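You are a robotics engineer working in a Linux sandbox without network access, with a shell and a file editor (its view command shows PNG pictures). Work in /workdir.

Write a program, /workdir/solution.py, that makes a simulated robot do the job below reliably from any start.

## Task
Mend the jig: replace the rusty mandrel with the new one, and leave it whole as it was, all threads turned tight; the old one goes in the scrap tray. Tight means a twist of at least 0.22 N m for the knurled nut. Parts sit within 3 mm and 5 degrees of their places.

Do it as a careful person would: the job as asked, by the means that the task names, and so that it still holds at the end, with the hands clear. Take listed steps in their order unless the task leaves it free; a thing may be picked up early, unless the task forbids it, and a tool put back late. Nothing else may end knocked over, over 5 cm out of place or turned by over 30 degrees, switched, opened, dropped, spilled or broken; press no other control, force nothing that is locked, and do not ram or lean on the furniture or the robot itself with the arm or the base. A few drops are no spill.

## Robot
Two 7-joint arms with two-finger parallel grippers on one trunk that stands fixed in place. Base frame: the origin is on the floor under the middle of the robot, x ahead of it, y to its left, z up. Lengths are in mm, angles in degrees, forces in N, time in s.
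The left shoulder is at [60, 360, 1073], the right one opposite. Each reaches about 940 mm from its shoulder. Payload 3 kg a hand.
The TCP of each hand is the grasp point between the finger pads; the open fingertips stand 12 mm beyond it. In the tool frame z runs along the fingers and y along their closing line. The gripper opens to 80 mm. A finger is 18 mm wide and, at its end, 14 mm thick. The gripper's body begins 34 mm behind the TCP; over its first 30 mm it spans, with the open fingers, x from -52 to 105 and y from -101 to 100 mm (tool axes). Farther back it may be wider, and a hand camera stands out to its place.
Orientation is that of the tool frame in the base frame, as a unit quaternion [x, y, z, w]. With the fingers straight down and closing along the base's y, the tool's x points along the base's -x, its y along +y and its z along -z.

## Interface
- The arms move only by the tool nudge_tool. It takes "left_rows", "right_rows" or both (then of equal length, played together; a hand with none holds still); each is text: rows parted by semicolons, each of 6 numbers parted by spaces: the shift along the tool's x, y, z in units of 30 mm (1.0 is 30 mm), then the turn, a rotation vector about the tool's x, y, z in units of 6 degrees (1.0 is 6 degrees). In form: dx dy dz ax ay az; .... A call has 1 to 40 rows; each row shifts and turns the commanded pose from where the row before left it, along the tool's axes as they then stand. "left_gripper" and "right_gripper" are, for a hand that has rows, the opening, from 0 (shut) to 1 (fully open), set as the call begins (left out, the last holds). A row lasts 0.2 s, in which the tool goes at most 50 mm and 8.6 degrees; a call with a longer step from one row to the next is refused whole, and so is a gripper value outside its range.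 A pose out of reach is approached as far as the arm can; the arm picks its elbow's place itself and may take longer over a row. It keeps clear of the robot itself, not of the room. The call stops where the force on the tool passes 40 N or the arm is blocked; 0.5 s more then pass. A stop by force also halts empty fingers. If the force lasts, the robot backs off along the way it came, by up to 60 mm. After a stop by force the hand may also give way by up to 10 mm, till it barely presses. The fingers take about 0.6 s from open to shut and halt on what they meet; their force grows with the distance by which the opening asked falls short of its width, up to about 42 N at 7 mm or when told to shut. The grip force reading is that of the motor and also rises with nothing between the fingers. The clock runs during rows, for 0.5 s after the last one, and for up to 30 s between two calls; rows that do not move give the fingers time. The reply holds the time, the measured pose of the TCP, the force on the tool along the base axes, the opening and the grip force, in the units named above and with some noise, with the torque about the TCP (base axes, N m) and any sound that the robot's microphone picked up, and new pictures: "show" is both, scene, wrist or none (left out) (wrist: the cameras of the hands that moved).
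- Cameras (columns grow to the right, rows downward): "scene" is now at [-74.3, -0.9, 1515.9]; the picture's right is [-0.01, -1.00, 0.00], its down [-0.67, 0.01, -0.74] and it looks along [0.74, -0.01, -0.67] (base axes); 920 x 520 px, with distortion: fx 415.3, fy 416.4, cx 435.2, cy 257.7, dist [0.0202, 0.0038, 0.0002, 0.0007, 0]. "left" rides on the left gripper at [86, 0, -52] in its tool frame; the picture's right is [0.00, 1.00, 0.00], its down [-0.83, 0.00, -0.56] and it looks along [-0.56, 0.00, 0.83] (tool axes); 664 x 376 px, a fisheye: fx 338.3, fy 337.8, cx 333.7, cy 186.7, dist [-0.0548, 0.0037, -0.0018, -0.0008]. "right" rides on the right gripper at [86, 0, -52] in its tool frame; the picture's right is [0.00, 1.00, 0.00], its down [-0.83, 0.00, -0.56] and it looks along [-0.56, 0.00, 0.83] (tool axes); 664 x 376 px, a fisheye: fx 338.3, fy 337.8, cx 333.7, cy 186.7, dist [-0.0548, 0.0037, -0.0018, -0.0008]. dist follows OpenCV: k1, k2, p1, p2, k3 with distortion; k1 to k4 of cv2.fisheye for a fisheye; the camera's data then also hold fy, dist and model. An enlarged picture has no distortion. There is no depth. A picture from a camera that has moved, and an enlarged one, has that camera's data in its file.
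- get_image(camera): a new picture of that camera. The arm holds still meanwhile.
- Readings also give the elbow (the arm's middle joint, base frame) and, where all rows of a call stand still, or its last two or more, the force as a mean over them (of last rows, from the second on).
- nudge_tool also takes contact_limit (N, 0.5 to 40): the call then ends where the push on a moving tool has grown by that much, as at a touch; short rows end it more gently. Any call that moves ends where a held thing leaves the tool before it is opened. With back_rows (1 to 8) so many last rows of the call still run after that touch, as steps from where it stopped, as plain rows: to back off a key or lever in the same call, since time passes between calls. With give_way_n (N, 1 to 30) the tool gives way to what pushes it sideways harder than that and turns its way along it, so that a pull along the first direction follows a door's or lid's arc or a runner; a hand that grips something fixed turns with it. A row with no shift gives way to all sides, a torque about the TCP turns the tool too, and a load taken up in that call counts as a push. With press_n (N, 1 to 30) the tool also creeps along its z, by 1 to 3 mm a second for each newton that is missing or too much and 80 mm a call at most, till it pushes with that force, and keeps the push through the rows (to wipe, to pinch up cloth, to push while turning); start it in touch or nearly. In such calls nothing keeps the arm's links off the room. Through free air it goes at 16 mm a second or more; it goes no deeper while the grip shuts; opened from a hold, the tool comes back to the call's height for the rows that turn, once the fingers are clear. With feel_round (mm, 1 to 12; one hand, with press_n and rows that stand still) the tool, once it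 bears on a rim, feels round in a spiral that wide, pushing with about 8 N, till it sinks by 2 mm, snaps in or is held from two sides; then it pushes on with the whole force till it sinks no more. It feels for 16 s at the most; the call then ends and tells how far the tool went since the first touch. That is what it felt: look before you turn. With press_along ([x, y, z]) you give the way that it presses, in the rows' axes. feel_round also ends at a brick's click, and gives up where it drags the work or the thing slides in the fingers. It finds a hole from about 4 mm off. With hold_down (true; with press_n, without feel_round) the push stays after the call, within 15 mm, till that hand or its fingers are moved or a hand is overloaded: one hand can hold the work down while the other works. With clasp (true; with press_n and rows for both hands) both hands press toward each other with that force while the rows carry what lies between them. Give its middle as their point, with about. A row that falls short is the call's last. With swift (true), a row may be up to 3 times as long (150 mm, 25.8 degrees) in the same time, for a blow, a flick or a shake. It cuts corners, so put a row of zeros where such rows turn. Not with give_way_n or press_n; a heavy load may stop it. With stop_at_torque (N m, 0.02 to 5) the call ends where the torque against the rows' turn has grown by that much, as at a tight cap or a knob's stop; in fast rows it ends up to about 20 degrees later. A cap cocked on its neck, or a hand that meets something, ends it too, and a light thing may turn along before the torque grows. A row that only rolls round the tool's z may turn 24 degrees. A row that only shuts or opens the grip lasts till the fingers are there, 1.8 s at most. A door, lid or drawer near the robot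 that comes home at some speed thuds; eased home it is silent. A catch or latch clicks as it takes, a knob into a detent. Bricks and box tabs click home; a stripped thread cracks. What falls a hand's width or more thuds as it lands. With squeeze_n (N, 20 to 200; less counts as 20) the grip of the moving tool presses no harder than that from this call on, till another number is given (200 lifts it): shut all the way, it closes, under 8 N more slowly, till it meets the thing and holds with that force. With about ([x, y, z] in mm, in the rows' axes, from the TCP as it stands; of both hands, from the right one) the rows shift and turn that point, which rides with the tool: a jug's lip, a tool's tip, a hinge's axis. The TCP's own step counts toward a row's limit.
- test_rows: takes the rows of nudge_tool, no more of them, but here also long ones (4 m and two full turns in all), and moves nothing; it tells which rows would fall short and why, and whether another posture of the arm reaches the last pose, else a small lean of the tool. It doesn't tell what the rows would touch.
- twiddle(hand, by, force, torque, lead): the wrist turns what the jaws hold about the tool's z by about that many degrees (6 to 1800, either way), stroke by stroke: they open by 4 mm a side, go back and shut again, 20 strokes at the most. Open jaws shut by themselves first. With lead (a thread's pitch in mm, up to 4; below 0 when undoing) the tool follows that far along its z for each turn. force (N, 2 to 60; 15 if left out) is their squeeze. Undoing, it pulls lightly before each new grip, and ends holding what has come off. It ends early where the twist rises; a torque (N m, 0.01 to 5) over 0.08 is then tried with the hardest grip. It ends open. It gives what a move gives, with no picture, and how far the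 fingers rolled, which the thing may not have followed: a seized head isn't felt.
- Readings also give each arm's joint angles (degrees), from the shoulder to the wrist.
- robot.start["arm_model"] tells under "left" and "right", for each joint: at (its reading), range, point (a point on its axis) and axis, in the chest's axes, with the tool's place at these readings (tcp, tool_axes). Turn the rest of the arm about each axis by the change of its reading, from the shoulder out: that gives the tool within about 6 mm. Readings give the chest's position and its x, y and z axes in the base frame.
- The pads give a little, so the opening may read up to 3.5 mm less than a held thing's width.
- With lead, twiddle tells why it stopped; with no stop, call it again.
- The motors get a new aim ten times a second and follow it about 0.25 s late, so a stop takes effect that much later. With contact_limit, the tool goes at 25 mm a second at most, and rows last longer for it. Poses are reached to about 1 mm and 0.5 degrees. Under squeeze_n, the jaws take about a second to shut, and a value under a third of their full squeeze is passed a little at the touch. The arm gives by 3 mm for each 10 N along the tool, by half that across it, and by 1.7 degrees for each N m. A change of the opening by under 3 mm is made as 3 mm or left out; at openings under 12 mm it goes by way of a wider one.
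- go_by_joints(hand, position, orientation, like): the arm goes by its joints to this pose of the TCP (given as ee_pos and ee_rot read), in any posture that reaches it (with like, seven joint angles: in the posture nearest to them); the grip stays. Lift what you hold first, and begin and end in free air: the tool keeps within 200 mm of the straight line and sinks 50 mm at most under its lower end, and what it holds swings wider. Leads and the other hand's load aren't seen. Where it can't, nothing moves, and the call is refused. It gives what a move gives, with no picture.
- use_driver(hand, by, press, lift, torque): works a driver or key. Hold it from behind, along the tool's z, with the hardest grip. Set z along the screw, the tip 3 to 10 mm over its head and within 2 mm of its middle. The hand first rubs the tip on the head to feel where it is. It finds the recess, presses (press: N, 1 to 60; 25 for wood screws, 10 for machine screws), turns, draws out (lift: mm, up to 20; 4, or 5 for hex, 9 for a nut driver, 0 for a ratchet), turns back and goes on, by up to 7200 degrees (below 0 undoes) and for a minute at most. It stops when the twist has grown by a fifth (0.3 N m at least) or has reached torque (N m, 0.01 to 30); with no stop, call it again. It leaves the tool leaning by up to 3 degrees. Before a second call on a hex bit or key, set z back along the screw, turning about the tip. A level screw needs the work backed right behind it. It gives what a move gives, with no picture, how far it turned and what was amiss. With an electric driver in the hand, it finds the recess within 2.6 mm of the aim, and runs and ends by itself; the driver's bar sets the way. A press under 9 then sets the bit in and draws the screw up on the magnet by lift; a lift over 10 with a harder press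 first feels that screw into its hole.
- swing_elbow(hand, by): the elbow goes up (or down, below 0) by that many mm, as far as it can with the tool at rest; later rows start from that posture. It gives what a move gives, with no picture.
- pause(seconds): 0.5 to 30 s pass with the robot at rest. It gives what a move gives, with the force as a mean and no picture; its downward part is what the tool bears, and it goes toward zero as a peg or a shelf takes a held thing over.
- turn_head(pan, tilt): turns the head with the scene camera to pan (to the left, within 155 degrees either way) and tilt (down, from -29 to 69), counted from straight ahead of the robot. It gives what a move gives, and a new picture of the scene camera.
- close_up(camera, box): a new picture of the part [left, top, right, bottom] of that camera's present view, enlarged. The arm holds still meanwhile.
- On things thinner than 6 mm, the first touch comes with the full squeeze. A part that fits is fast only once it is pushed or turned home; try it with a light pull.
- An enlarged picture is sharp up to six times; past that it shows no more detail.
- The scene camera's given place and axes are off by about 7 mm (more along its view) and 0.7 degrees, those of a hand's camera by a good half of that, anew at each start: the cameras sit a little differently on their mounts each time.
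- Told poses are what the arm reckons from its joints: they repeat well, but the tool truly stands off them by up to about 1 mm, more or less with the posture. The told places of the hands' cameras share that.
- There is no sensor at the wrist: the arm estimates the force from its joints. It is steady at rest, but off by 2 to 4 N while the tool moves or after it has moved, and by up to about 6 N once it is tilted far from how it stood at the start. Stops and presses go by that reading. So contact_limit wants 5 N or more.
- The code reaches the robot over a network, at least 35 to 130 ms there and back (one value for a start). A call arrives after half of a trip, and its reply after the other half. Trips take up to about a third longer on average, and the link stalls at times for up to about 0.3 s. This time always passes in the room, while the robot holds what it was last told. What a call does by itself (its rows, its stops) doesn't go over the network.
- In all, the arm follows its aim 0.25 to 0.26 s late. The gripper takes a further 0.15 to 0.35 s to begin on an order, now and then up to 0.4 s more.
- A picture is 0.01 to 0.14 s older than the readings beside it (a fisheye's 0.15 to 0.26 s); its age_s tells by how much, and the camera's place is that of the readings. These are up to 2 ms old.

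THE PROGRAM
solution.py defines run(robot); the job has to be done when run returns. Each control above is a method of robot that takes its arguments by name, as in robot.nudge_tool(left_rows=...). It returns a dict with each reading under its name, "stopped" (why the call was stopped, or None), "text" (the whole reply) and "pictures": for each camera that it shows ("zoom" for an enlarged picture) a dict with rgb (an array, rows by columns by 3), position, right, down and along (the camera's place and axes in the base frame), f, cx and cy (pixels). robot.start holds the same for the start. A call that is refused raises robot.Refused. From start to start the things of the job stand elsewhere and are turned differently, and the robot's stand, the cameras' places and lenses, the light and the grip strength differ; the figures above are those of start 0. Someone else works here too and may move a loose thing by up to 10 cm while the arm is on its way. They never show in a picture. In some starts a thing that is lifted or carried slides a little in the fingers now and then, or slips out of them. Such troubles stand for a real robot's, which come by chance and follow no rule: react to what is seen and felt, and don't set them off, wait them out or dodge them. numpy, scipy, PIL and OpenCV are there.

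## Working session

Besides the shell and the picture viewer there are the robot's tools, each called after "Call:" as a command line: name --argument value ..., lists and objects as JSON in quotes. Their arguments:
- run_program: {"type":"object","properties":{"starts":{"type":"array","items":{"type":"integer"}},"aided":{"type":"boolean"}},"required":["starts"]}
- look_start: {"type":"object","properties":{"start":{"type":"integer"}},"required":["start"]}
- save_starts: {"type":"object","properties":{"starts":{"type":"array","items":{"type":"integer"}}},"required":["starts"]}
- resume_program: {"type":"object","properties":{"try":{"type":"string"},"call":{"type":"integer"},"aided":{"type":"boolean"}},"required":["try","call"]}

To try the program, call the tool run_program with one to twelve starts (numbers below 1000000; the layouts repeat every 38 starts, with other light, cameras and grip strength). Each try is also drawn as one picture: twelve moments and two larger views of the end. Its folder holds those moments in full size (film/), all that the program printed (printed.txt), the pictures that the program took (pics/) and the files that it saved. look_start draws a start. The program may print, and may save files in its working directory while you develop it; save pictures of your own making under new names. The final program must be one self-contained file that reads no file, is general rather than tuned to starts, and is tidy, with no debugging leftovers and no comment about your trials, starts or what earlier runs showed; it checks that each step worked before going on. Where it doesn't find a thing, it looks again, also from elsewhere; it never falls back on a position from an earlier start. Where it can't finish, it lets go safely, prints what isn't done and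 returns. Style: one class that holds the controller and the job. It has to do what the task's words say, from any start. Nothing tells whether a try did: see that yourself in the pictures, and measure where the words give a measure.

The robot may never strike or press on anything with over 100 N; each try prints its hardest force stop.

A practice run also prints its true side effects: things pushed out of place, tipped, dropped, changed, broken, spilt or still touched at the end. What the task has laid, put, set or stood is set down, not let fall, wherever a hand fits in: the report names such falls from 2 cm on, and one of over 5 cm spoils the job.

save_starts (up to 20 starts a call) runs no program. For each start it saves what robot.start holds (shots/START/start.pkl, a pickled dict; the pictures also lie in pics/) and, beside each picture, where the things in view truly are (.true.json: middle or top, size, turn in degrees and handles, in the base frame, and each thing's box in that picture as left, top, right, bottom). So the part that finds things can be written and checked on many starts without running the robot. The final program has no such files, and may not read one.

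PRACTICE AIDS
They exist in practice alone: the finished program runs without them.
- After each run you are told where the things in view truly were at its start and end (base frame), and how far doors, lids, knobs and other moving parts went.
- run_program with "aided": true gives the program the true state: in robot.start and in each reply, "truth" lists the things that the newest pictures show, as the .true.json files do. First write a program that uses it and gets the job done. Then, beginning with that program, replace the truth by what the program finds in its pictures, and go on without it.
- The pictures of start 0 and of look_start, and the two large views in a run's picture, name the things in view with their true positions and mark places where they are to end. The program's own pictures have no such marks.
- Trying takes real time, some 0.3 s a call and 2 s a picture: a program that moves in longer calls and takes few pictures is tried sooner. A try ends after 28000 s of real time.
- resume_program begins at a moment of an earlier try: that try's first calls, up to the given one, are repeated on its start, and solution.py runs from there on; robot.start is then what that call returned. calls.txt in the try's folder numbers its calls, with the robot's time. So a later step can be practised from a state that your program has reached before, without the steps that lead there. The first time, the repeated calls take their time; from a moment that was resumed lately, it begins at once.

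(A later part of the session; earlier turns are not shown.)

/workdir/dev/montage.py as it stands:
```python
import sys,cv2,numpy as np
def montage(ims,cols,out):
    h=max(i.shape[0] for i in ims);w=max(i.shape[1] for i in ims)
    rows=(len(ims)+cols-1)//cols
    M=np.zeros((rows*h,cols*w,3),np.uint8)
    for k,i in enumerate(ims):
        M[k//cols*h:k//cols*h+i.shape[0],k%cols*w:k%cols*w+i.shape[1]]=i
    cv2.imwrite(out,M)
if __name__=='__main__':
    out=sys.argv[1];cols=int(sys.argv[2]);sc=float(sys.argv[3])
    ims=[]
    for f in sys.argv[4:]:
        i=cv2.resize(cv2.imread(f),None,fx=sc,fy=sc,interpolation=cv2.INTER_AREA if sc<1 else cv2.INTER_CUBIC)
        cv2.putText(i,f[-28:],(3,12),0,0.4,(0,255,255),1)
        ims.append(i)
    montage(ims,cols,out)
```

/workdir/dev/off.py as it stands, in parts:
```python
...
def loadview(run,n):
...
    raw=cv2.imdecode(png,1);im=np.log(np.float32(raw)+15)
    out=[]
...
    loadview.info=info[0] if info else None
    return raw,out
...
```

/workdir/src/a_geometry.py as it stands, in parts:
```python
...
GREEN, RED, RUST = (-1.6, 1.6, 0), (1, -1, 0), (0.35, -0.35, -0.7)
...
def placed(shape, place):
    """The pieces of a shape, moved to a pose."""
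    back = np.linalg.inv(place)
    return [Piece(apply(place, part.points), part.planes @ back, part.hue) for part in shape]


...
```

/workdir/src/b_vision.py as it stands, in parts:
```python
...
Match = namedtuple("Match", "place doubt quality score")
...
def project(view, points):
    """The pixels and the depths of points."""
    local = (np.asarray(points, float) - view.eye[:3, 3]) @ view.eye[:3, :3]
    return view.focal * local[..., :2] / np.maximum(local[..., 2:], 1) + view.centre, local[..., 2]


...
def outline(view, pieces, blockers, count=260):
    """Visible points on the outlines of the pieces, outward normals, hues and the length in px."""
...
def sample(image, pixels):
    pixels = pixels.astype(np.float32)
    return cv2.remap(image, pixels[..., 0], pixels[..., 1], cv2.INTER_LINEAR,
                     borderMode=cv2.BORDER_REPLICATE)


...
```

```bash
cd /workdir; for s in 0 2 3 4 16 22; do echo "--- $s"; grep -E "=====|TROUBLE|resists|gauge|REFUSED" runs/026_start$s/log.txt | cut -c1-150; done
```

```text
--- 0
  0    0.0 ===== survey real 0
 13   19.9 ===== find_lost real 31
 13   19.9 ===== map_bench real 52
 13   19.9 ===== ['rest']('lay',) real 52
 36   67.5 ===== take_nut_off real 110
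 70  145.6 gauge 5.8
 77  165.1 ===== ['old']('lay',) real 230
104  210.1 ===== fit_mandrel real 327
130  249.2 ===== put_nut_on real 408
132  256.2 TROUBLE the right hand did not get to its goal (it fell short)
132  256.2 ===== recover real 419
133  258.9 ===== put_nut_on real 422
149  285.9 ===== tighten_nut real 471
175  346.6 gauge 0.3
205  396.6 resists True
205  396.6 ===== ['old']('lay', 'tray_places') real 600
233  443.0 TROUBLE the rusty mandrel is not where it was expected
233  443.0 ===== recover real 655
236  450.0 ===== find_lost real 659
254  484.3 ===== ['old']('lay', 'tray_places') real 715
258  495.2 TROUBLE the rusty mandrel is not where it was expected
--- 2
  0    0.0 ===== survey real 0
 15   21.6 ===== find_lost real 35
 15   21.6 ===== map_bench real 53
 15   21.6 ===== ['rest']('lay',) real 53
 43   78.3 ===== take_nut_off real 122
 82  161.6 gauge 5.6
 88  179.8 ===== ['old']('lay',) real 248
114  226.6 ===== fit_mandrel real 347
140  266.2 ===== put_nut_on real 425
156  298.5 ===== tighten_nut real 486
181  359.4 gauge 0.4
213  410.4 resists False
222  427.8 gauge -0.3
251  475.1 resists True
251  475.1 ===== ['old']('lay', 'tray_places') real 693
271  505.6 TROUBLE the rusty mandrel can't be made out in the fingers
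271  505.6 ===== recover real 727
272  509.7 ===== ['old']('lay', 'tray_places') real 731
277  514.1 TROUBLE the rusty mandrel can't be made out in the fingers
277  514.1 ===== recover real 740
278  518.1 ===== ['old']('lay', 'tray_places') real 744
282  521.1 TROUBLE the rusty mandrel can't be made out in the fingers
--- 3
  0    0.0 ===== survey real 0
 13   19.4 ===== find_lost real 38
 13   19.4 ===== map_bench real 47
 13   19.4 ===== ['rest']('lay',) real 47
 41   77.9 ===== take_nut_off real 121
 79  163.5 gauge 0.7
101  217.1 gauge 2.7
120  263.4 gauge 5.5
126  279.1 TROUBLE the knurled nut slipped out of the fingers
126  279.1 ===== recover real 352
129  284.8 ===== find_lost real 357
131  285.9 ===== ['old']('lay',) real 365
155  333.6 ===== fit_mandrel real 435
191  389.3 ===== put_nut_on real 510
191  389.3 TROUBLE no hand can take the knurled nut
191  389.3 ===== recover real 510
194  395.6 ===== put_nut_on real 514
194  395.6 TROUBLE no hand can take the knurled nut
--- 4
  0    0.0 ===== survey real 0
 13   19.1 ===== find_lost real 35
 13   19.1 ===== map_bench real 43
 13   19.1 ===== ['rest']('lay',) real 43
 27   48.3 TROUBLE the paper rest slipped out of the fingers
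 27   48.3 ===== recover real 71
 28   50.9 ===== find_lost real 73
 30   52.0 ===== ['rest']('lay',) real 85
 53   94.8 ===== take_nut_off real 140
 87  172.7 gauge 5.3
 93  183.4 TROUBLE the knurled nut slipped out of the fingers
 93  183.4 ===== recover real 246
 96  189.1 ===== find_lost real 252
 98  190.2 ===== take_nut_off real 256
116  213.3 gauge 5.6
124  233.6 ===== ['old']('lay',) real 320
151  279.4 ===== fit_mandrel real 413
177  320.2 ===== put_nut_on real 495
193  353.6 ===== tighten_nut real 552
218  414.2 gauge 1.9
250  466.0 resists False
261  492.6 gauge -0.3
290  540.5 resists True
290  540.5 ===== ['old']('lay', 'tray_places') real 756
306  564.4 TROUBLE the rusty mandrel can't be made out in the fingers
--- 16
  0    0.0 ===== survey real 0
 15   20.9 ===== find_lost real 32
 15   20.9 ===== map_bench real 53
 15   20.9 ===== ['rest']('lay',) real 53
 38   69.5 ===== take_nut_off real 112
 74  148.4 gauge 5.7
 80  166.4 ===== ['old']('lay',) real 233
 85  173.3 TROUBLE the right arm can't reach its goal
 85  173.3 ===== recover real 249
 86  175.9 ===== ['old']('lay',) real 253
 90  179.8 TROUBLE the right arm can't reach its goal
 90  179.8 ===== recover real 261
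 91  182.4 ===== ['old']('lay',) real 264
118  222.6 TROUBLE the rusty mandrel is not where it was expected
--- 22
  0    0.0 ===== survey real 0
 13   18.5 ===== find_lost real 29
 13   18.5 ===== map_bench real 44
 13   18.5 ===== ['rest']('lay',) real 44
 41   79.0 ===== take_nut_off real 119
 80  156.3 gauge 5.3
 97  188.9 gauge 5.8
104  208.4 ===== ['old']('lay',) real 292
128  250.3 ===== fit_mandrel real 387
154  290.8 ===== put_nut_on real 478
170  323.6 ===== tighten_nut real 547
195  385.6 gauge 0.1
224  432.8 resists True
224  432.8 ===== ['old']('lay', 'tray_places') real 670
251  474.2 TROUBLE the rusty mandrel is not where it was expected
251  474.2 ===== recover real 716
254  480.8 ===== find_lost real 721
272  512.0 ===== ['old']('lay', 'tray_places') real 775
276  519.5 TROUBLE the rusty mandrel is not where it was expected
276  519.5 ===== recover real 785
277  523.0 ===== find_lost real 787
295  554.5 ===== ['old']('lay', 'tray_places') real 842
299  567.0 TROUBLE the rusty mandrel is not where it was expected
```

```bash
cd /workdir; awk '$1>=149 && $1<=258' runs/026_start0/log.txt | cut -c1-230
```

```text
149  285.9 locate jig OK [0.8] [786.  -31.1 721.9] tilt 0.1 yaw -0.1 moved [0.8 0.2] sd [0.1 0.1 0.1 0.1 0.1 0.1] 
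149  285.9 locate nut OK [0.98] [785.8 -31.1 772.1] tilt 0.1 yaw -5.0 moved [0.3 0.1] sd [0.1 0.1 0.3 0.4 0.4 0.5] err [ 0.8 -1.1  2.1] true yaw -175.0 tilt 0
149  285.9 ===== tighten_nut real 471
151  285.9    nudge l 7  -> [670.5 -21.1 859.3] w 46.2 F [ 0.  -3.  -2.9] q [  40   39   -4  105 -134   39  -25]
153  290.8 locate jig OK [0.8] [785.6 -31.2 721.7] tilt 0.1 yaw -0.0 moved [0.5 0.1] sd [0.1 0.1 0.2 0.1 0.1 0.1] 
153  290.8 locate nut OK [0.97] [786.4 -31.2 771.1] tilt 0.6 yaw -5.9 moved [1.1 0.6] sd [0.2 0.1 0.3 0.4 0.5 0.6] err [ 1.4 -1.2  1.1] true yaw -175.0 tilt 0
154  290.8    nudge l 1 {'left_gripper': 0.54} -> [670.5 -21.  859.1] w 43.3 F [-0.2 -2.9 -2.5] q [  40   39   -4  105 -134   39  -25]
156  293.5    nudge l 7  -> [738.7 -27.4 792. ] w 43.3 F [ 1.8 -3.3 -1.4] q [  36   56   -4   85 -134   35  -26]
158  296.9 locate jig OK [0.8] [785.9 -31.1 721.7] tilt 0.1 yaw -0.0 moved [0.4 0. ] sd [0.1 0.1 0.1 0.1 0.1 0.1] 
158  296.9 locate nut OK [0.98] [786.  -31.1 771.5] tilt 0.6 yaw -5.8 moved [0.9 0.1] sd [0.1 0.1 0.2 0.3 0.5 0.7] err [ 1.  -1.1  1.5] true yaw -175.0 tilt 0
159  296.9    nudge l 1  -> [738.7 -27.4 792.2] w 43.3 F [ 2.  -3.3 -1.5] q [  36   56   -4   85 -134   35  -26]
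159  299.1 face_nut ('left', np.int64(-6))
160  299.1    nudge l 1 {'left_gripper': 0.0} -> [738.7 -27.4 792.2] w 0.0 F [ 2.  -3.4 -1.6] q [  36   56   -4   85 -134   35  -26]
161  300.5    nudge l 3  -> [747.8 -42.4 764.2] w 0.0 F [ 0.7 -2.1 -2.3] q [  36   62   -3   78 -133   36  -28]
162  301.7    nudge l 40  -> [747.5 -42.4 765.1] w 0.0 F [-0.1 -3.6 -2.3] q [  36   62   -4   78 -133   35  -27]
163  310.4    nudge l 1  -> [747.5 -42.1 765. ] w 0.0 F [-0.1 -3.8 -2.2] q [  36   62   -4   78 -133   35  -27]
164  311.2    nudge l 40  -> [748.2 -42.7 764.8] w 0.0 F [ 0.8 -4.5 -1.6] q [  36   62   -4   78 -133   36  -28]
165  319.9    nudge l 1  -> [748.2 -42.6 765. ] w 0.0 F [ 1.1 -4.4 -1.3] q [  36   62   -4   78 -133   35  -27]
166  320.7    nudge l 40  -> [748.2 -42.7 765. ] w 0.0 F [ 2.1 -3.6 -1.8] q [  37   62   -5   78 -133   35  -27]
167  329.4    nudge l 1  -> [748.1 -42.5 764.7] w 0.0 F [ 2.  -3.7 -1.7] q [  37   62   -5   78 -133   35  -27]
168  330.2    nudge l 40  -> [752.4 -34.2 764.3] w 0.0 F [-1.5 -3.  -0.8] q [  36   62   -5   78 -134   34  -26] stopped in row 21 (left hand): the force on the tool passed its limit at 40 N (the readings are from after the stop);
169  335.0    nudge l 1  -> [744.8 -33.4 767.5] w 0.0 F [ 0.4 -3.6 -2.2] q [  37   60   -5   80 -134   35  -25]
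170  335.9    nudge l 1  -> [748.5 -41.1 765.6] w 0.0 F [-0.1 -3.9 -1.4] q [  37   62   -5   78 -133   35  -27]
171  336.7    nudge l 24  -> [748.2 -41.1 766. ] w 0.0 F [ 0.  -2.9 -1.8] q [  37   62   -6   78 -133   34  -26]
172  342.2    nudge l 3  -> [739.4 -26.1 790.2] w 0.0 F [ 0.1 -3.1 -1.2] q [  38   56   -6   85 -135   35  -24]
173  343.4    nudge l 1 {'left_gripper': 0.54} -> [739.4 -26.  791.2] w 42.9 F [ 0.  -2.9 -1.1] q [  38   56   -6   85 -135   35  -24]
175  346.6 locate jig OK [0.81] [786.  -31.  721.9] tilt 0.1 yaw -0.0 moved [0.2 0.1] sd [0.1 0.1 0.1 0.1 0.1 0.1] 
175  346.6 locate nut OK [0.99] [785.7 -31.1 766.2] tilt 0.5 yaw -5.8 moved [5.6 0.1] sd [0.1 0.1 0.3 0.3 0.4 0.4] err [ 0.7 -1.1  2.2] true yaw 171.0 tilt 0
175  346.6 gauge 0.3
176  346.6    nudge l 1 {'left_gripper': 0.54} -> [739.3 -26.  791.1] w 42.9 F [ 0.1 -2.9 -1. ] q [  38   56   -6   85 -135   35  -24]
177  348.7    nudge l 16 {'contact_limit': 8} -> [780.9 -30.4 770.6] w 42.9 F [ 1.1 -3.4 -2.3] q [  34   65   -6   70 -132   30  -29]
178  352.5    nudge l 4  -> [781.  -31.5 771. ] w 42.9 F [ 1. -4. -2.] q [  36   67   -3   68 -108   43  -44]
179  354.0    nudge l 1 {'left_gripper': 0.0} -> [780.8 -31.6 771. ] w 35.4 F [ 1.4 -3.5 -1.9] q [  36   67   -3   68 -108   43  -44]
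180  355.7    nudge l 8  -> [781.9 -30.7 770.6] w 35.4 F [ 4.2 -6.6 -0.7] q [  35   66   -7   70 -130   30  -29]
181  358.0    nudge l 1 {'left_gripper': 0.54} -> [780.8 -29.4 770.6] w 42.5 F [ 0.9 -3.2 -1.9] q [  35   65   -7   70 -132   30  -28]
182  359.7    nudge l 4  -> [780.9 -31.4 770.3] w 42.5 F [ 0.7 -3.1 -1.1] q [  36   67   -4   68 -108   42  -44]
183  361.1    nudge l 1 {'left_gripper': 0.0} -> [780.8 -31.5 770.5] w 34.5 F [ 0. -2. -1.] q [  36   67   -4   68 -108   42  -43]
184  362.9    nudge l 8  -> [781.3 -30.3 770.8] w 35.4 F [ 2.3 -6.2 -0.7] q [  36   66   -8   70 -130   30  -29]
185  365.2    nudge l 1 {'left_gripper': 0.54} -> [780.7 -29.5 770.7] w 42.5 F [-0.2 -2.5 -0.7] q [  36   65   -8   70 -131   30  -28]
186  366.8    nudge l 4  -> [781.5 -30.6 770.5] w 42.5 F [ 0.4 -3.5 -1.7] q [  37   67   -5   68 -108   42  -43]
187  368.2    nudge l 1 {'left_gripper': 0.0} -> [781.3 -31.5 770.7] w 34.8 F [ 0.7 -5.3 -1.4] q [  37   67   -5   68 -108   42  -43]
188  369.8    nudge l 8  -> [781.2 -30.6 770.9] w 35.4 F [ 1.4 -9.2 -2. ] q [  36   66   -9   70 -130   30  -28]
189  372.0    nudge l 1 {'left_gripper': 0.54} -> [781.3 -30.5 770.9] w 43.3 F [-0.6 -4.6 -1.9] q [  36   66   -9   70 -130   30  -28]
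190  373.7    nudge l 1  -> [781.3 -30.6 770.9] w 43.3 F [-0.6 -4.5 -2. ] q [  36   66   -9   70 -130   30  -28]
191  374.6    nudge l 4  -> [738.9 -25.1 785.8] w 43.3 F [ 0.2 -3.1 -1.9] q [  40   57   -9   84 -135   34  -21]
192  376.0    nudge l 1 {'left_gripper': 0.0} -> [738.8 -25.1 785.8] w 0.0 F [ 0.  -3.2 -2.1] q [  40   57   -9   84 -134   34  -22]
193  377.8    nudge l 2  -> [748.6 -33.9 766.1] w 0.0 F [-1.5 -2.9 -1.6] q [  39   62   -9   79 -133   33  -24]
195  379.9    nudge l 8  -> [753.3 -34.8 766.9] w 0.0 F [-15.4   1.1   3.9] q [  39   62   -9   77 -132   33  -24]
196  382.2    nudge l 4  -> [753.6 -34.9 766.9] w 0.0 F [-23.8   5.5   6.3] q [  39   62   -9   77 -132   33  -25]
197  383.6    nudge l 4  -> [753.6 -34.9 766.8] w 0.0 F [-24.2   0.7   5.9] q [  39   62   -9   77 -132   32  -24]
198  385.1    nudge l 4  -> [753.5 -34.8 766.8] w 0.0 F [-22.1  -4.8   4.6] q [  39   62   -9   77 -133   32  -24]
199  386.5    nudge l 4  -> [753.5 -34.7 766.8] w 0.0 F [-24.3  -9.1   4.8] q [  39   62   -9   77 -133   32  -24]
200  388.0    nudge l 4  -> [753.5 -34.6 766.8] w 0.0 F [-24.5 -14.    3.9] q [  38   62   -9   77 -134   32  -23]
201  389.4    nudge l 4  -> [753.3 -33.5 766.5] w 0.0 F [-25.8 -16.2   3.3] q [  38   62   -9   77 -134   32  -23]
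202  390.8    nudge l 4  -> [753.  -28.8 764.7] w 0.0 F [-26.6 -13.5   0.7] q [  38   62   -9   78 -135   32  -22]
203  392.3    nudge l 4  -> [753.  -28.6 764.6] w 0.0 F [-26.6 -18.1  -0.3] q [  38   62   -9   78 -136   32  -22]
204  393.7    nudge l 6  -> [745.  -26.4 768.2] w 0.0 F [ 1.5 -4.6 -1.5] q [  39   60   -9   81 -136   33  -21]
205  395.6    nudge l 2  -> [738.8 -25.1 786.7] w 0.0 F [ 1.5 -4.7 -0.9] q [  40   57  -10   84 -134   34  -22]
205  396.6 resists True
205  396.6 ===== ['old']('lay', 'tray_places') real 600
205  396.6 plan_pick old (63, 'left', [0], 'z[  0  12 -99] x[ -1 -99 -12]', array([ 67,  62, -42,  94,  44,  47,  98])) 1.1s
206  396.6    nudge l 12  -> [ 633.4   36.  1022.3] w 0.0 F [ 2.2 -5.2 -2.3] q [  45   12  -14  121 -129   30  -35]
207  400.9    go_by l 1  -> [ 696.1  116.2 1024.9] w 0.0 F [ 0.5 -1.6 -1.2] q [ 55  22 -28 111 -76  45  11]
208  403.1    go_by l 1  -> [ 674.1  141.3 1021.9] w 0.0 F [ 0.  -1.2 -1.5] q [ 70  31 -48 101 -22  60  56]
209  405.2    go_by l 1  -> [ 625.6   22.8 1022.1] w 0.0 F [1.1 0.6 0.5] q [ 79  39 -61  91  29  72 104]
211  407.2    nudge l 8  -> [625.9  23.8 887.5] w 0.0 F [-0.2  0.  -1.3] q [ 76  48 -53  97  37  59 101]
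213  410.8 locate old OK [0.9] [627.1  43.2 728.2] tilt 91.6 yaw 85.3 moved [0.7 0.4] sd [0.  0.4 0.9 0.6 1.8 0.1] err [ 1.1 -3.8  2.2] true yaw 179.0 tilt 94
213  410.8 plan_pick old (68, 'left', [0], 'z[  0  11 -99] x[ -1 -99 -11]', array([ 68,  62, -43,  94,  46,  48,  97])) 0.6s
214  410.8    nudge l 1 {'left_gripper': 0.38} -> [625.8  23.8 887.6] w 29.9 F [-0.3  0.1 -1.2] q [ 76  48 -53  97  37  59 101]
216  413.3    nudge l 8  -> [627.   29.8 779.6] w 29.9 F [ 1.2 -0.6 -1.2] q [ 70  57 -45  96  42  50  99]
218  416.9 locate old OK [0.88] [627.   42.5 728.7] tilt 91.7 yaw 84.9 moved [0.9 0.2] sd [0.  0.5 0.6 0.4 1.8 0.1] err [ 1.  -4.5  2.7] true yaw 179.0 tilt 94
219  416.9    nudge l 1  -> [627.   28.9 779.6] w 29.9 F [ 1.  -0.9 -1.9] q [ 70  57 -45  95  42  50  99]
220  418.2    nudge l 16 {'contact_limit': 8} -> [627.5  34.4 735.6] w 29.9 F [ 0.1 -1.1 -0.9] q [ 68  62 -42  94  45  48  97]
221  422.1    nudge l 1 {'left_gripper': 0.0} -> [627.5  34.3 735.6] w 7.9 F [ 0.  -1.1 -0.7] q [ 68  62 -42  94  45  48  97]
221  423.3 plan_held old (34, 0, array([787.1, 167.4, 738.8]), 'z[ 12   9 -99] x[-81 -57 -15]', array([ 33,  65, -23,  73,  21,  41,  43])) 0.2s
223  423.3    nudge l 17  -> [786.9 167.2 788.8] w 7.9 F [-0.4 -0.5 -1.5] q [ 42  63 -36  76  34  47  37]
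224  427.7    swing l 1 {'by': 24.01} -> [787.  167.4 788.7] w 7.9 F [-0.5 -1.2 -2.4] q [ 31  58 -20  77  14  43  46]
226  430.4 locate tray OK [0.91] [795.1 170.9 721.4] tilt 0.2 yaw 34.8 moved [2.1 0.3] sd [0.1 0.1 0.1 0.2 0.2 0. ] err [ 0.1 -2.1  1.4] true yaw -55.0 tilt 0
226  430.4 locate old OK [0.49, 0.68] [800.  176.1 787.4] tilt 85.0 yaw -147.5 moved [8.7 8.6] sd [1.1 0.7 0.7 0.5 0.6 0.1] err [4.  1.1 8.4] true yaw 125.0 tilt 95
226  430.4 plan_held old (38, 0, array([782.1, 162.3, 740.6]), 'z[ 24  17 -95] x[-78 -54 -30]', array([ 31,  61, -18,  81,   2,  31,  57])) 0.1s
228  430.4    nudge l 6  -> [781.9 162.1 761. ] w 7.9 F [-0.3 -0.5 -2.1] q [ 37  60 -25  82  12  32  51]
229  434.5    nudge l 17 {'contact_limit': 7} -> [782.1 162.1 739.1] w 7.7 F [ 1.2 -0.6 -0.2] q [ 36  63 -24  80  12  31  51] stopped in row 17 (left hand): the force on the tool changed by as much as was asked; the commanded pose
230  439.0    nudge l 1 {'left_gripper': 0.23} -> [782.1 162.1 739.2] w 18.7 F [ 1.4 -0.9 -0.2] q [ 36  63 -24  80  12  31  51]
231  440.2    nudge l 5  -> [771.3 154.7 781.8] w 18.7 F [ 0.7 -0.8 -1.6] q [ 39  56 -25  86  11  32  51]
233  443.0 locate tray OK [0.94] [796.2 168.4 721.4] tilt 0.1 yaw 35.3 moved [2.7 0.5] sd [0.1 0.1 0.1 0.1 0.1 0.1] err [ 0.2 -2.6  1.4] true yaw -54.0 tilt 0
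233  443.0 locate old FAIL [0.0] [794.0, 169.0, 730.0]
233  443.0 TROUBLE the rusty mandrel is not where it was expected
233  443.0 ===== recover real 655
234  443.0    nudge l 1 {'left_gripper': 0.37} -> [771.4 154.7 781.8] w 29.7 F [ 0.6 -0.5 -1.7] q [ 39  56 -25  86  11  32  52]
235  445.6    nudge l 5  -> [760.  146.7 824.6] w 29.7 F [ 1.7 -0.8 -2.3] q [ 42  50 -27  90  10  34  52]
236  450.0 ===== find_lost real 659
238  451.1 locate old FAIL [] [794.0, 169.0, 730.0]
238  451.1 locate old FAIL [0.5, 0.5, 0.52, 0.49, 0.57, 0.54] [794.0, 169.0, 730.0]
240  451.1    nudge l 14  -> [ 619.1  379.9 1019.4] w 29.7 F [-0.7 -1.8 -1. ] q [ 24   6 -26 120   3  55  -4]
242  464.6 locate old FAIL [] [794.0, 169.0, 730.0]
242  464.6 locate old FAIL [0.47, 0.51, 0.52, 0.49, 0.56, 0.41] [794.0, 169.0, 730.0]
244  464.6    nudge l 15  -> [676.1  27.6 961.1] w 29.7 F [-0.5 -0.9 -1.7] q [ 37  33 -11  88   7  60  -4]
246  472.8 locate jig OK [0.73] [784.2 -32.  720.7] tilt 0.2 yaw -0.2 moved [2.3 0.2] sd [0.2 0.2 0.3 0.1 0.1 0.1] 
248  474.8 locate old FAIL [] [794.0, 169.0, 730.0]
248  474.8 locate old FAIL [0.51, 0.56, 0.53, 0.52, 0.5, 0.52] [794.0, 169.0, 730.0]
250  474.8    nudge l 10  -> [685.9 237.5 960.1] w 29.7 F [ 0.2 -1.8 -1.8] q [ 29  23 -19 106  10  53  -6]
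252  482.4 locate jig OK [0.79] [784.5 -33.5 721.2] tilt 0.3 yaw -0.2 moved [1.6 0.1] sd [0.2 0.4 0.3 0.1 0.1 0.1] 
254  484.3 locate old FAIL [] [794.0, 169.0, 730.0]
254  484.3 locate old OK [0.51, 0.56, 0.72, 0.54, 0.71, 0.53] [748.9 192.1 728.4] tilt 84.6 yaw 15.8 moved [ 53.  177.1] sd [2.1 1.6 4.7 6.5 7.4 3.4] err [-45.1  23.1  -1.6] true yaw 125.0 tilt 94
254  484.3 ===== ['old']('lay', 'tray_places') real 715
254  484.3 plan_pick old (62, 'left', [0], 'z[ 21 -27 -94] x[80 60  1]', array([  28,   55,  -16,   91,   56,   29, -173])) 0.5s
256  484.3    nudge l 24  -> [754.9 254.5 859.7] w 29.7 F [ 1.3 -0.2  0.2] q [ -10   38   19  103    6   26 -145]
258  495.2 locate old FAIL [0.45] [794.0, 169.0, 730.0]
258  495.2 TROUBLE the rusty mandrel is not where it was expected
258  495.2 Traceback (most recent call last):
```

```bash
cd /workdir; python dev/montage.py tmp_a.png 3 0.55 runs/026_start0/v213.jpg runs/026_start0/v218.jpg runs/026_start0/v226.jpg runs/026_start0/v233.jpg runs/026_start0/v238.jpg runs/026_start0/v254.jpg; cat dev/off.py; cat dev/d3.py
```

```text
"""Offline access to saved states."""
import sys,pickle,time
exec(''.join(open(f'/workdir/src/{n}.py').read() for n in('a_geometry','b_vision','c_arm','d_job')))
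np.set_printoptions(precision=1,suppress=True,linewidth=200)
def restore(run,n,robot=None):
    d=pickle.load(open(f'/workdir/runs/{run}/s{n:03d}.pkl','rb'))
    s = Mender.__new__(Mender); s.__dict__.update(d); s.robot = robot
    s.arms = {h: Arm(*a) for h, a in d["arms"].items()}; s.holds = {h: Hold(*a) for h, a in d["holds"].items()}
    s.first_view = d["first_view"] and View(np.float32(d["first_view"][0]), *d["first_view"][1:]); s.bench = d["bench"] and Bench(np.float64(d["bench"][0]), *d["bench"][1:])
    return s
def loadview(run,n):
    png,f,c,items,*info=pickle.load(open(f'/workdir/runs/{run}/v{n}.pkl' if isinstance(n,str) else f'/workdir/runs/{run}/v{n:03d}.pkl','rb'))
    raw=cv2.imdecode(png,1);im=np.log(np.float32(raw)+15)
    out=[]
    for s,g,e,b,m,eye in items: out.append((View(im,eye,f,c),[Piece(*p) for p in s],g,e,[Piece(*p) for p in b],m))
    loadview.info=info[0] if info else None
    return raw,out
def draw(raw,view,shape,place,blockers=(),col=(255,0,255),im=None):
    im=raw[:,:,::-1].copy() if im is None else im
    for u in project(view,outline(view,placed(shape,place),blockers,200)[0])[0]:
        cv2.circle(im,tuple(int(round(x*16)) for x in u),14,col,-1,cv2.LINE_AA,4)
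    return im
exec(open('/workdir/dev/off.py').read())
import re
def held_errors(tool,place,s1,s2,sw):
    ax=np.column_stack([np.cross(tool[:3,1],place[:3,2]),tool[:3,1],place[:3,2]])
    return moves_about(apply(tool,3*Z),ax,place)*(s2,0.4,s1,0.5,sw,0.5)
run='025_start22';m=restore(run,123);log=open(f'/workdir/runs/{run}/log.txt').read()
raw,it=loadview(run,139);v0=it[1][0];rel=np.linalg.inv(v0.eye)@it[1][2]
cam=m.mounts['right']@m.fixes['right'];ims=[]
for n in (139,143,150,157,164,171,178,185,192,199,206,213):
    raw,it=loadview(run,n);v,s,g,e,b,old=it[1];g=v.eye@rel;tool=v.eye@np.linalg.inv(cam)
    t=time.time();fs=[match(v,SHAPES['new'],g,held_errors(tool,g,*p),b) for p in ((1.5,1.5,1.2),(7,3,7))];f=max(fs,key=lambda f:f.score)
    tr=re.search(rf'^{n} .*locate new.*\] \[ *([\d.]+) +([-\d.]+) +([\d.]+) *\] tilt.*err \[ *([-\d.]+) +([-\d.]+) +([-\d.]+) *\] true yaw \S+ tilt (\d+)',log,re.M)
    x=np.array(tr.groups(),float);true=x[:3]-x[3:6]
    print(n,[(round(f.quality,2),round(f.score)) for f in fs],f.place[:3,3]-true,'tilt %.1f true %d'%(np.degrees(np.arccos(f.place[2,2])),x[6]),'%.1fs'%(time.time()-t))
    ims.append(cv2.resize(draw(raw,v,s,f.place,b),None,fx=.5,fy=.5,interpolation=cv2.INTER_AREA))
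cv2.imwrite('/workdir/tmp_a.png',np.vstack([np.hstack(ims[k:k+4]) for k in (0,4,8)]))
```

View /workdir/tmp_a.png

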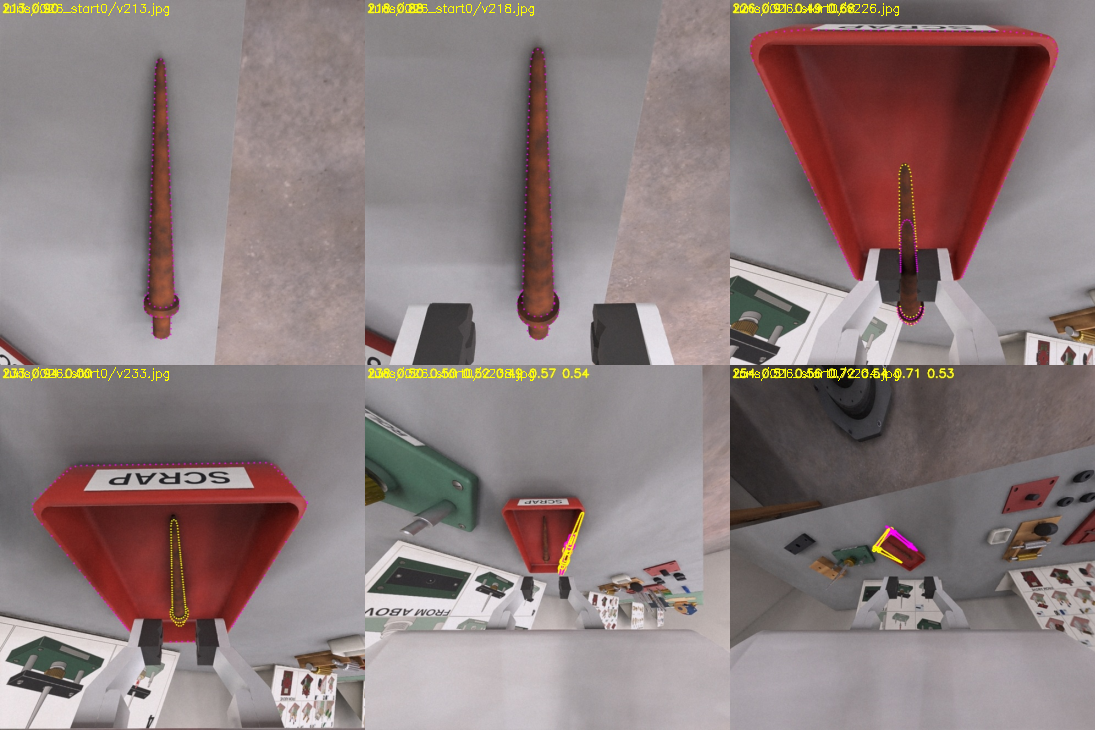

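```bash
cd /workdir; cat > dev/d4.py <<'EOF'
exec(open('/workdir/dev/off.py').read())
import glob,os
np.set_printoptions(precision=2)
def true_pose(t):
    return np.array(t['centre'])
rows=[]
for f in sorted(glob.glob('runs/026_*/v*.pkl')):
    run=f.split('/')[1];n=f.split('/v')[-1][:-4]
    raw,it=loadview(run,n)
    for v,s,g,e,b,m in it[-1:]:
        if tuple(s[0].hue)!=RUST or len(it)>3: continue
        m=Match(*m)
        pts,nr,hu,L=outline(v,placed(s,m.place),b)
        if len(pts)<30: continue
        px=project(v,pts)[0];im=cv2.GaussianBlur(v.image,(0,0),.8)
        a=np.median(sample(im,(px-2.5*nr)[None])[0],0);c=np.median(sample(im,(px+2.5*nr)[None])[0],0)
        print(run,n,'q %.2f'%m.quality,'in',a,'out',c,'d',a-c)
EOF
python dev/d4.py
```

```text
026_start0 084 q 0.95 in [4.73 4.35 4.19] out [5.06 5.03 5.05] d [-0.33 -0.68 -0.87]
026_start0 089 q 0.85 in [4.53 4.13 3.97] out [4.73 4.73 4.75] d [-0.21 -0.6  -0.78]
026_start0 097 q 0.98 in [4.5  4.13 4.03] out [5.13 5.11 5.14] d [-0.62 -0.98 -1.11]
026_start0 104 q 0.88 in [4.61 4.26 4.11] out [4.65 4.6  4.61] d [-0.05 -0.34 -0.51]
026_start0 213 q 0.90 in [4.7  4.32 4.15] out [4.81 4.75 4.76] d [-0.12 -0.43 -0.61]
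026_start0 218 q 0.88 in [4.64 4.28 4.1 ] out [4.77 4.7  4.71] d [-0.13 -0.41 -0.61]
026_start0 226 q 0.68 in [4.39 4.01 3.84] out [4.62 4.15 4.11] d [-0.23 -0.14 -0.26]
026_start0 233 q 0.00 in [4.52 4.05 3.88] out [4.58 3.91 3.86] d [-0.06  0.14  0.02]
026_start0 258 q 0.45 in [5.14 4.29 4.24] out [5.11 4.52 4.51] d [ 0.03 -0.24 -0.28]
026_start16 098 q 0.93 in [4.71 4.32 4.11] out [5.11 5.07 5.03] d [-0.41 -0.74 -0.92]
026_start16 103 q 0.93 in [4.48 4.09 3.88] out [4.86 4.81 4.78] d [-0.38 -0.72 -0.9 ]
026_start16 111 q 0.68 in [4.58 4.09 3.86] out [5.25 4.61 4.55] d [-0.67 -0.52 -0.69]
026_start16 118 q 0.54 in [4.56 4.14 3.95] out [4.78 4.28 4.25] d [-0.22 -0.14 -0.3 ]
026_start2 093 q 0.96 in [5.03 4.59 4.32] out [5.45 5.37 5.29] d [-0.42 -0.78 -0.96]
026_start2 099 q 0.92 in [4.99 4.53 4.26] out [5.28 5.2  5.13] d [-0.28 -0.67 -0.87]
026_start2 106 q 0.88 in [4.87 4.46 4.24] out [5.46 5.38 5.31] d [-0.59 -0.92 -1.06]
026_start2 114 q 0.88 in [5.01 4.61 4.39] out [5.08 4.97 4.89] d [-0.07 -0.36 -0.49]
026_start2 259 q 0.89 in [4.65 4.32 4.11] out [4.83 4.78 4.75] d [-0.18 -0.47 -0.64]
026_start2 264 q 0.89 in [4.57 4.21 4.04] out [4.74 4.69 4.65] d [-0.17 -0.48 -0.61]
026_start2 271 q 0.46 in [4.43 4.03 3.79] out [4.77 4.05 3.92] d [-0.34 -0.02 -0.12]
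026_start2 277 q 0.49 in [4.47 4.08 3.89] out [4.84 4.19 4.05] d [-0.38 -0.11 -0.16]
026_start2 282 q 0.00 in [4.6  4.19 3.95] out [5.03 4.18 4.07] d [-0.43  0.01 -0.12]
026_start22 108 q 0.89 in [4.78 4.41 4.22] out [4.8  4.89 4.81] d [-0.02 -0.48 -0.58]
026_start22 113 q 0.89 in [4.59 4.23 4.05] out [4.55 4.73 4.63] d [ 0.04 -0.5  -0.58]
026_start22 121 q 0.81 in [4.49 4.16 4.03] out [5.06 5.07 5.08] d [-0.58 -0.91 -1.05]
026_start22 128 q 0.87 in [4.61 4.28 4.13] out [4.67 4.66 4.67] d [-0.06 -0.38 -0.54]
026_start22 232 q 0.90 in [4.58 4.24 4.07] out [4.75 4.72 4.7 ] d [-0.17 -0.47 -0.63]
026_start22 237 q 0.88 in [4.5  4.16 3.97] out [4.64 4.6  4.59] d [-0.14 -0.44 -0.62]
026_start22 244 q 0.63 in [4.21 3.79 3.61] out [4.28 4.07 3.95] d [-0.07 -0.28 -0.34]
026_start22 251 q 0.00 in [4.57 4.13 3.93] out [4.67 4.   3.88] d [-0.1   0.13  0.05]
026_start22 276 q 0.38 in [5.08 4.29 4.22] out [5.01 4.31 4.22] d [ 0.07 -0.02 -0.01]
026_start22 279 q 0.41 in [4.79 3.73 3.62] out [5.04 4.2  4.14] d [-0.25 -0.47 -0.52]
026_start22 299 q 0.46 in [5.06 4.25 4.13] out [5.03 4.6  4.54] d [ 0.04 -0.34 -0.4 ]
026_start3 135 q 0.89 in [4.75 4.34 4.1 ] out [4.99 4.96 4.92] d [-0.24 -0.62 -0.82]
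026_start3 140 q 0.89 in [4.6  4.19 3.96] out [4.79 4.75 4.72] d [-0.19 -0.56 -0.76]
026_start3 148 q 0.77 in [4.51 4.08 3.86] out [5.04 4.47 4.45] d [-0.53 -0.39 -0.58]
026_start3 155 q 0.78 in [4.36 3.89 3.69] out [4.62 4.18 4.16] d [-0.26 -0.29 -0.47]
026_start4 131 q 0.97 in [4.67 4.35 4.2 ] out [5.12 5.16 5.2 ] d [-0.45 -0.81 -1.01]
026_start4 136 q 0.96 in [4.5  4.19 4.05] out [4.91 4.95 4.99] d [-0.41 -0.76 -0.94]
026_start4 144 q 0.80 in [4.5  4.26 4.08] out [4.98 5.01 5.03] d [-0.48 -0.75 -0.95]
026_start4 151 q 0.88 in [4.54 4.28 4.13] out [4.53 4.53 4.54] d [ 0.01 -0.25 -0.42]
026_start4 294 q 0.87 in [4.9  4.56 4.4 ] out [4.97 4.95 4.94] d [-0.08 -0.39 -0.54]
026_start4 299 q 0.86 in [4.84 4.53 4.39] out [4.87 4.83 4.82] d [-0.04 -0.3  -0.42]
026_start4 306 q 0.00 in [4.92 4.53 4.36] out [5.24 4.51 4.4 ] d [-0.32  0.01 -0.04]
```

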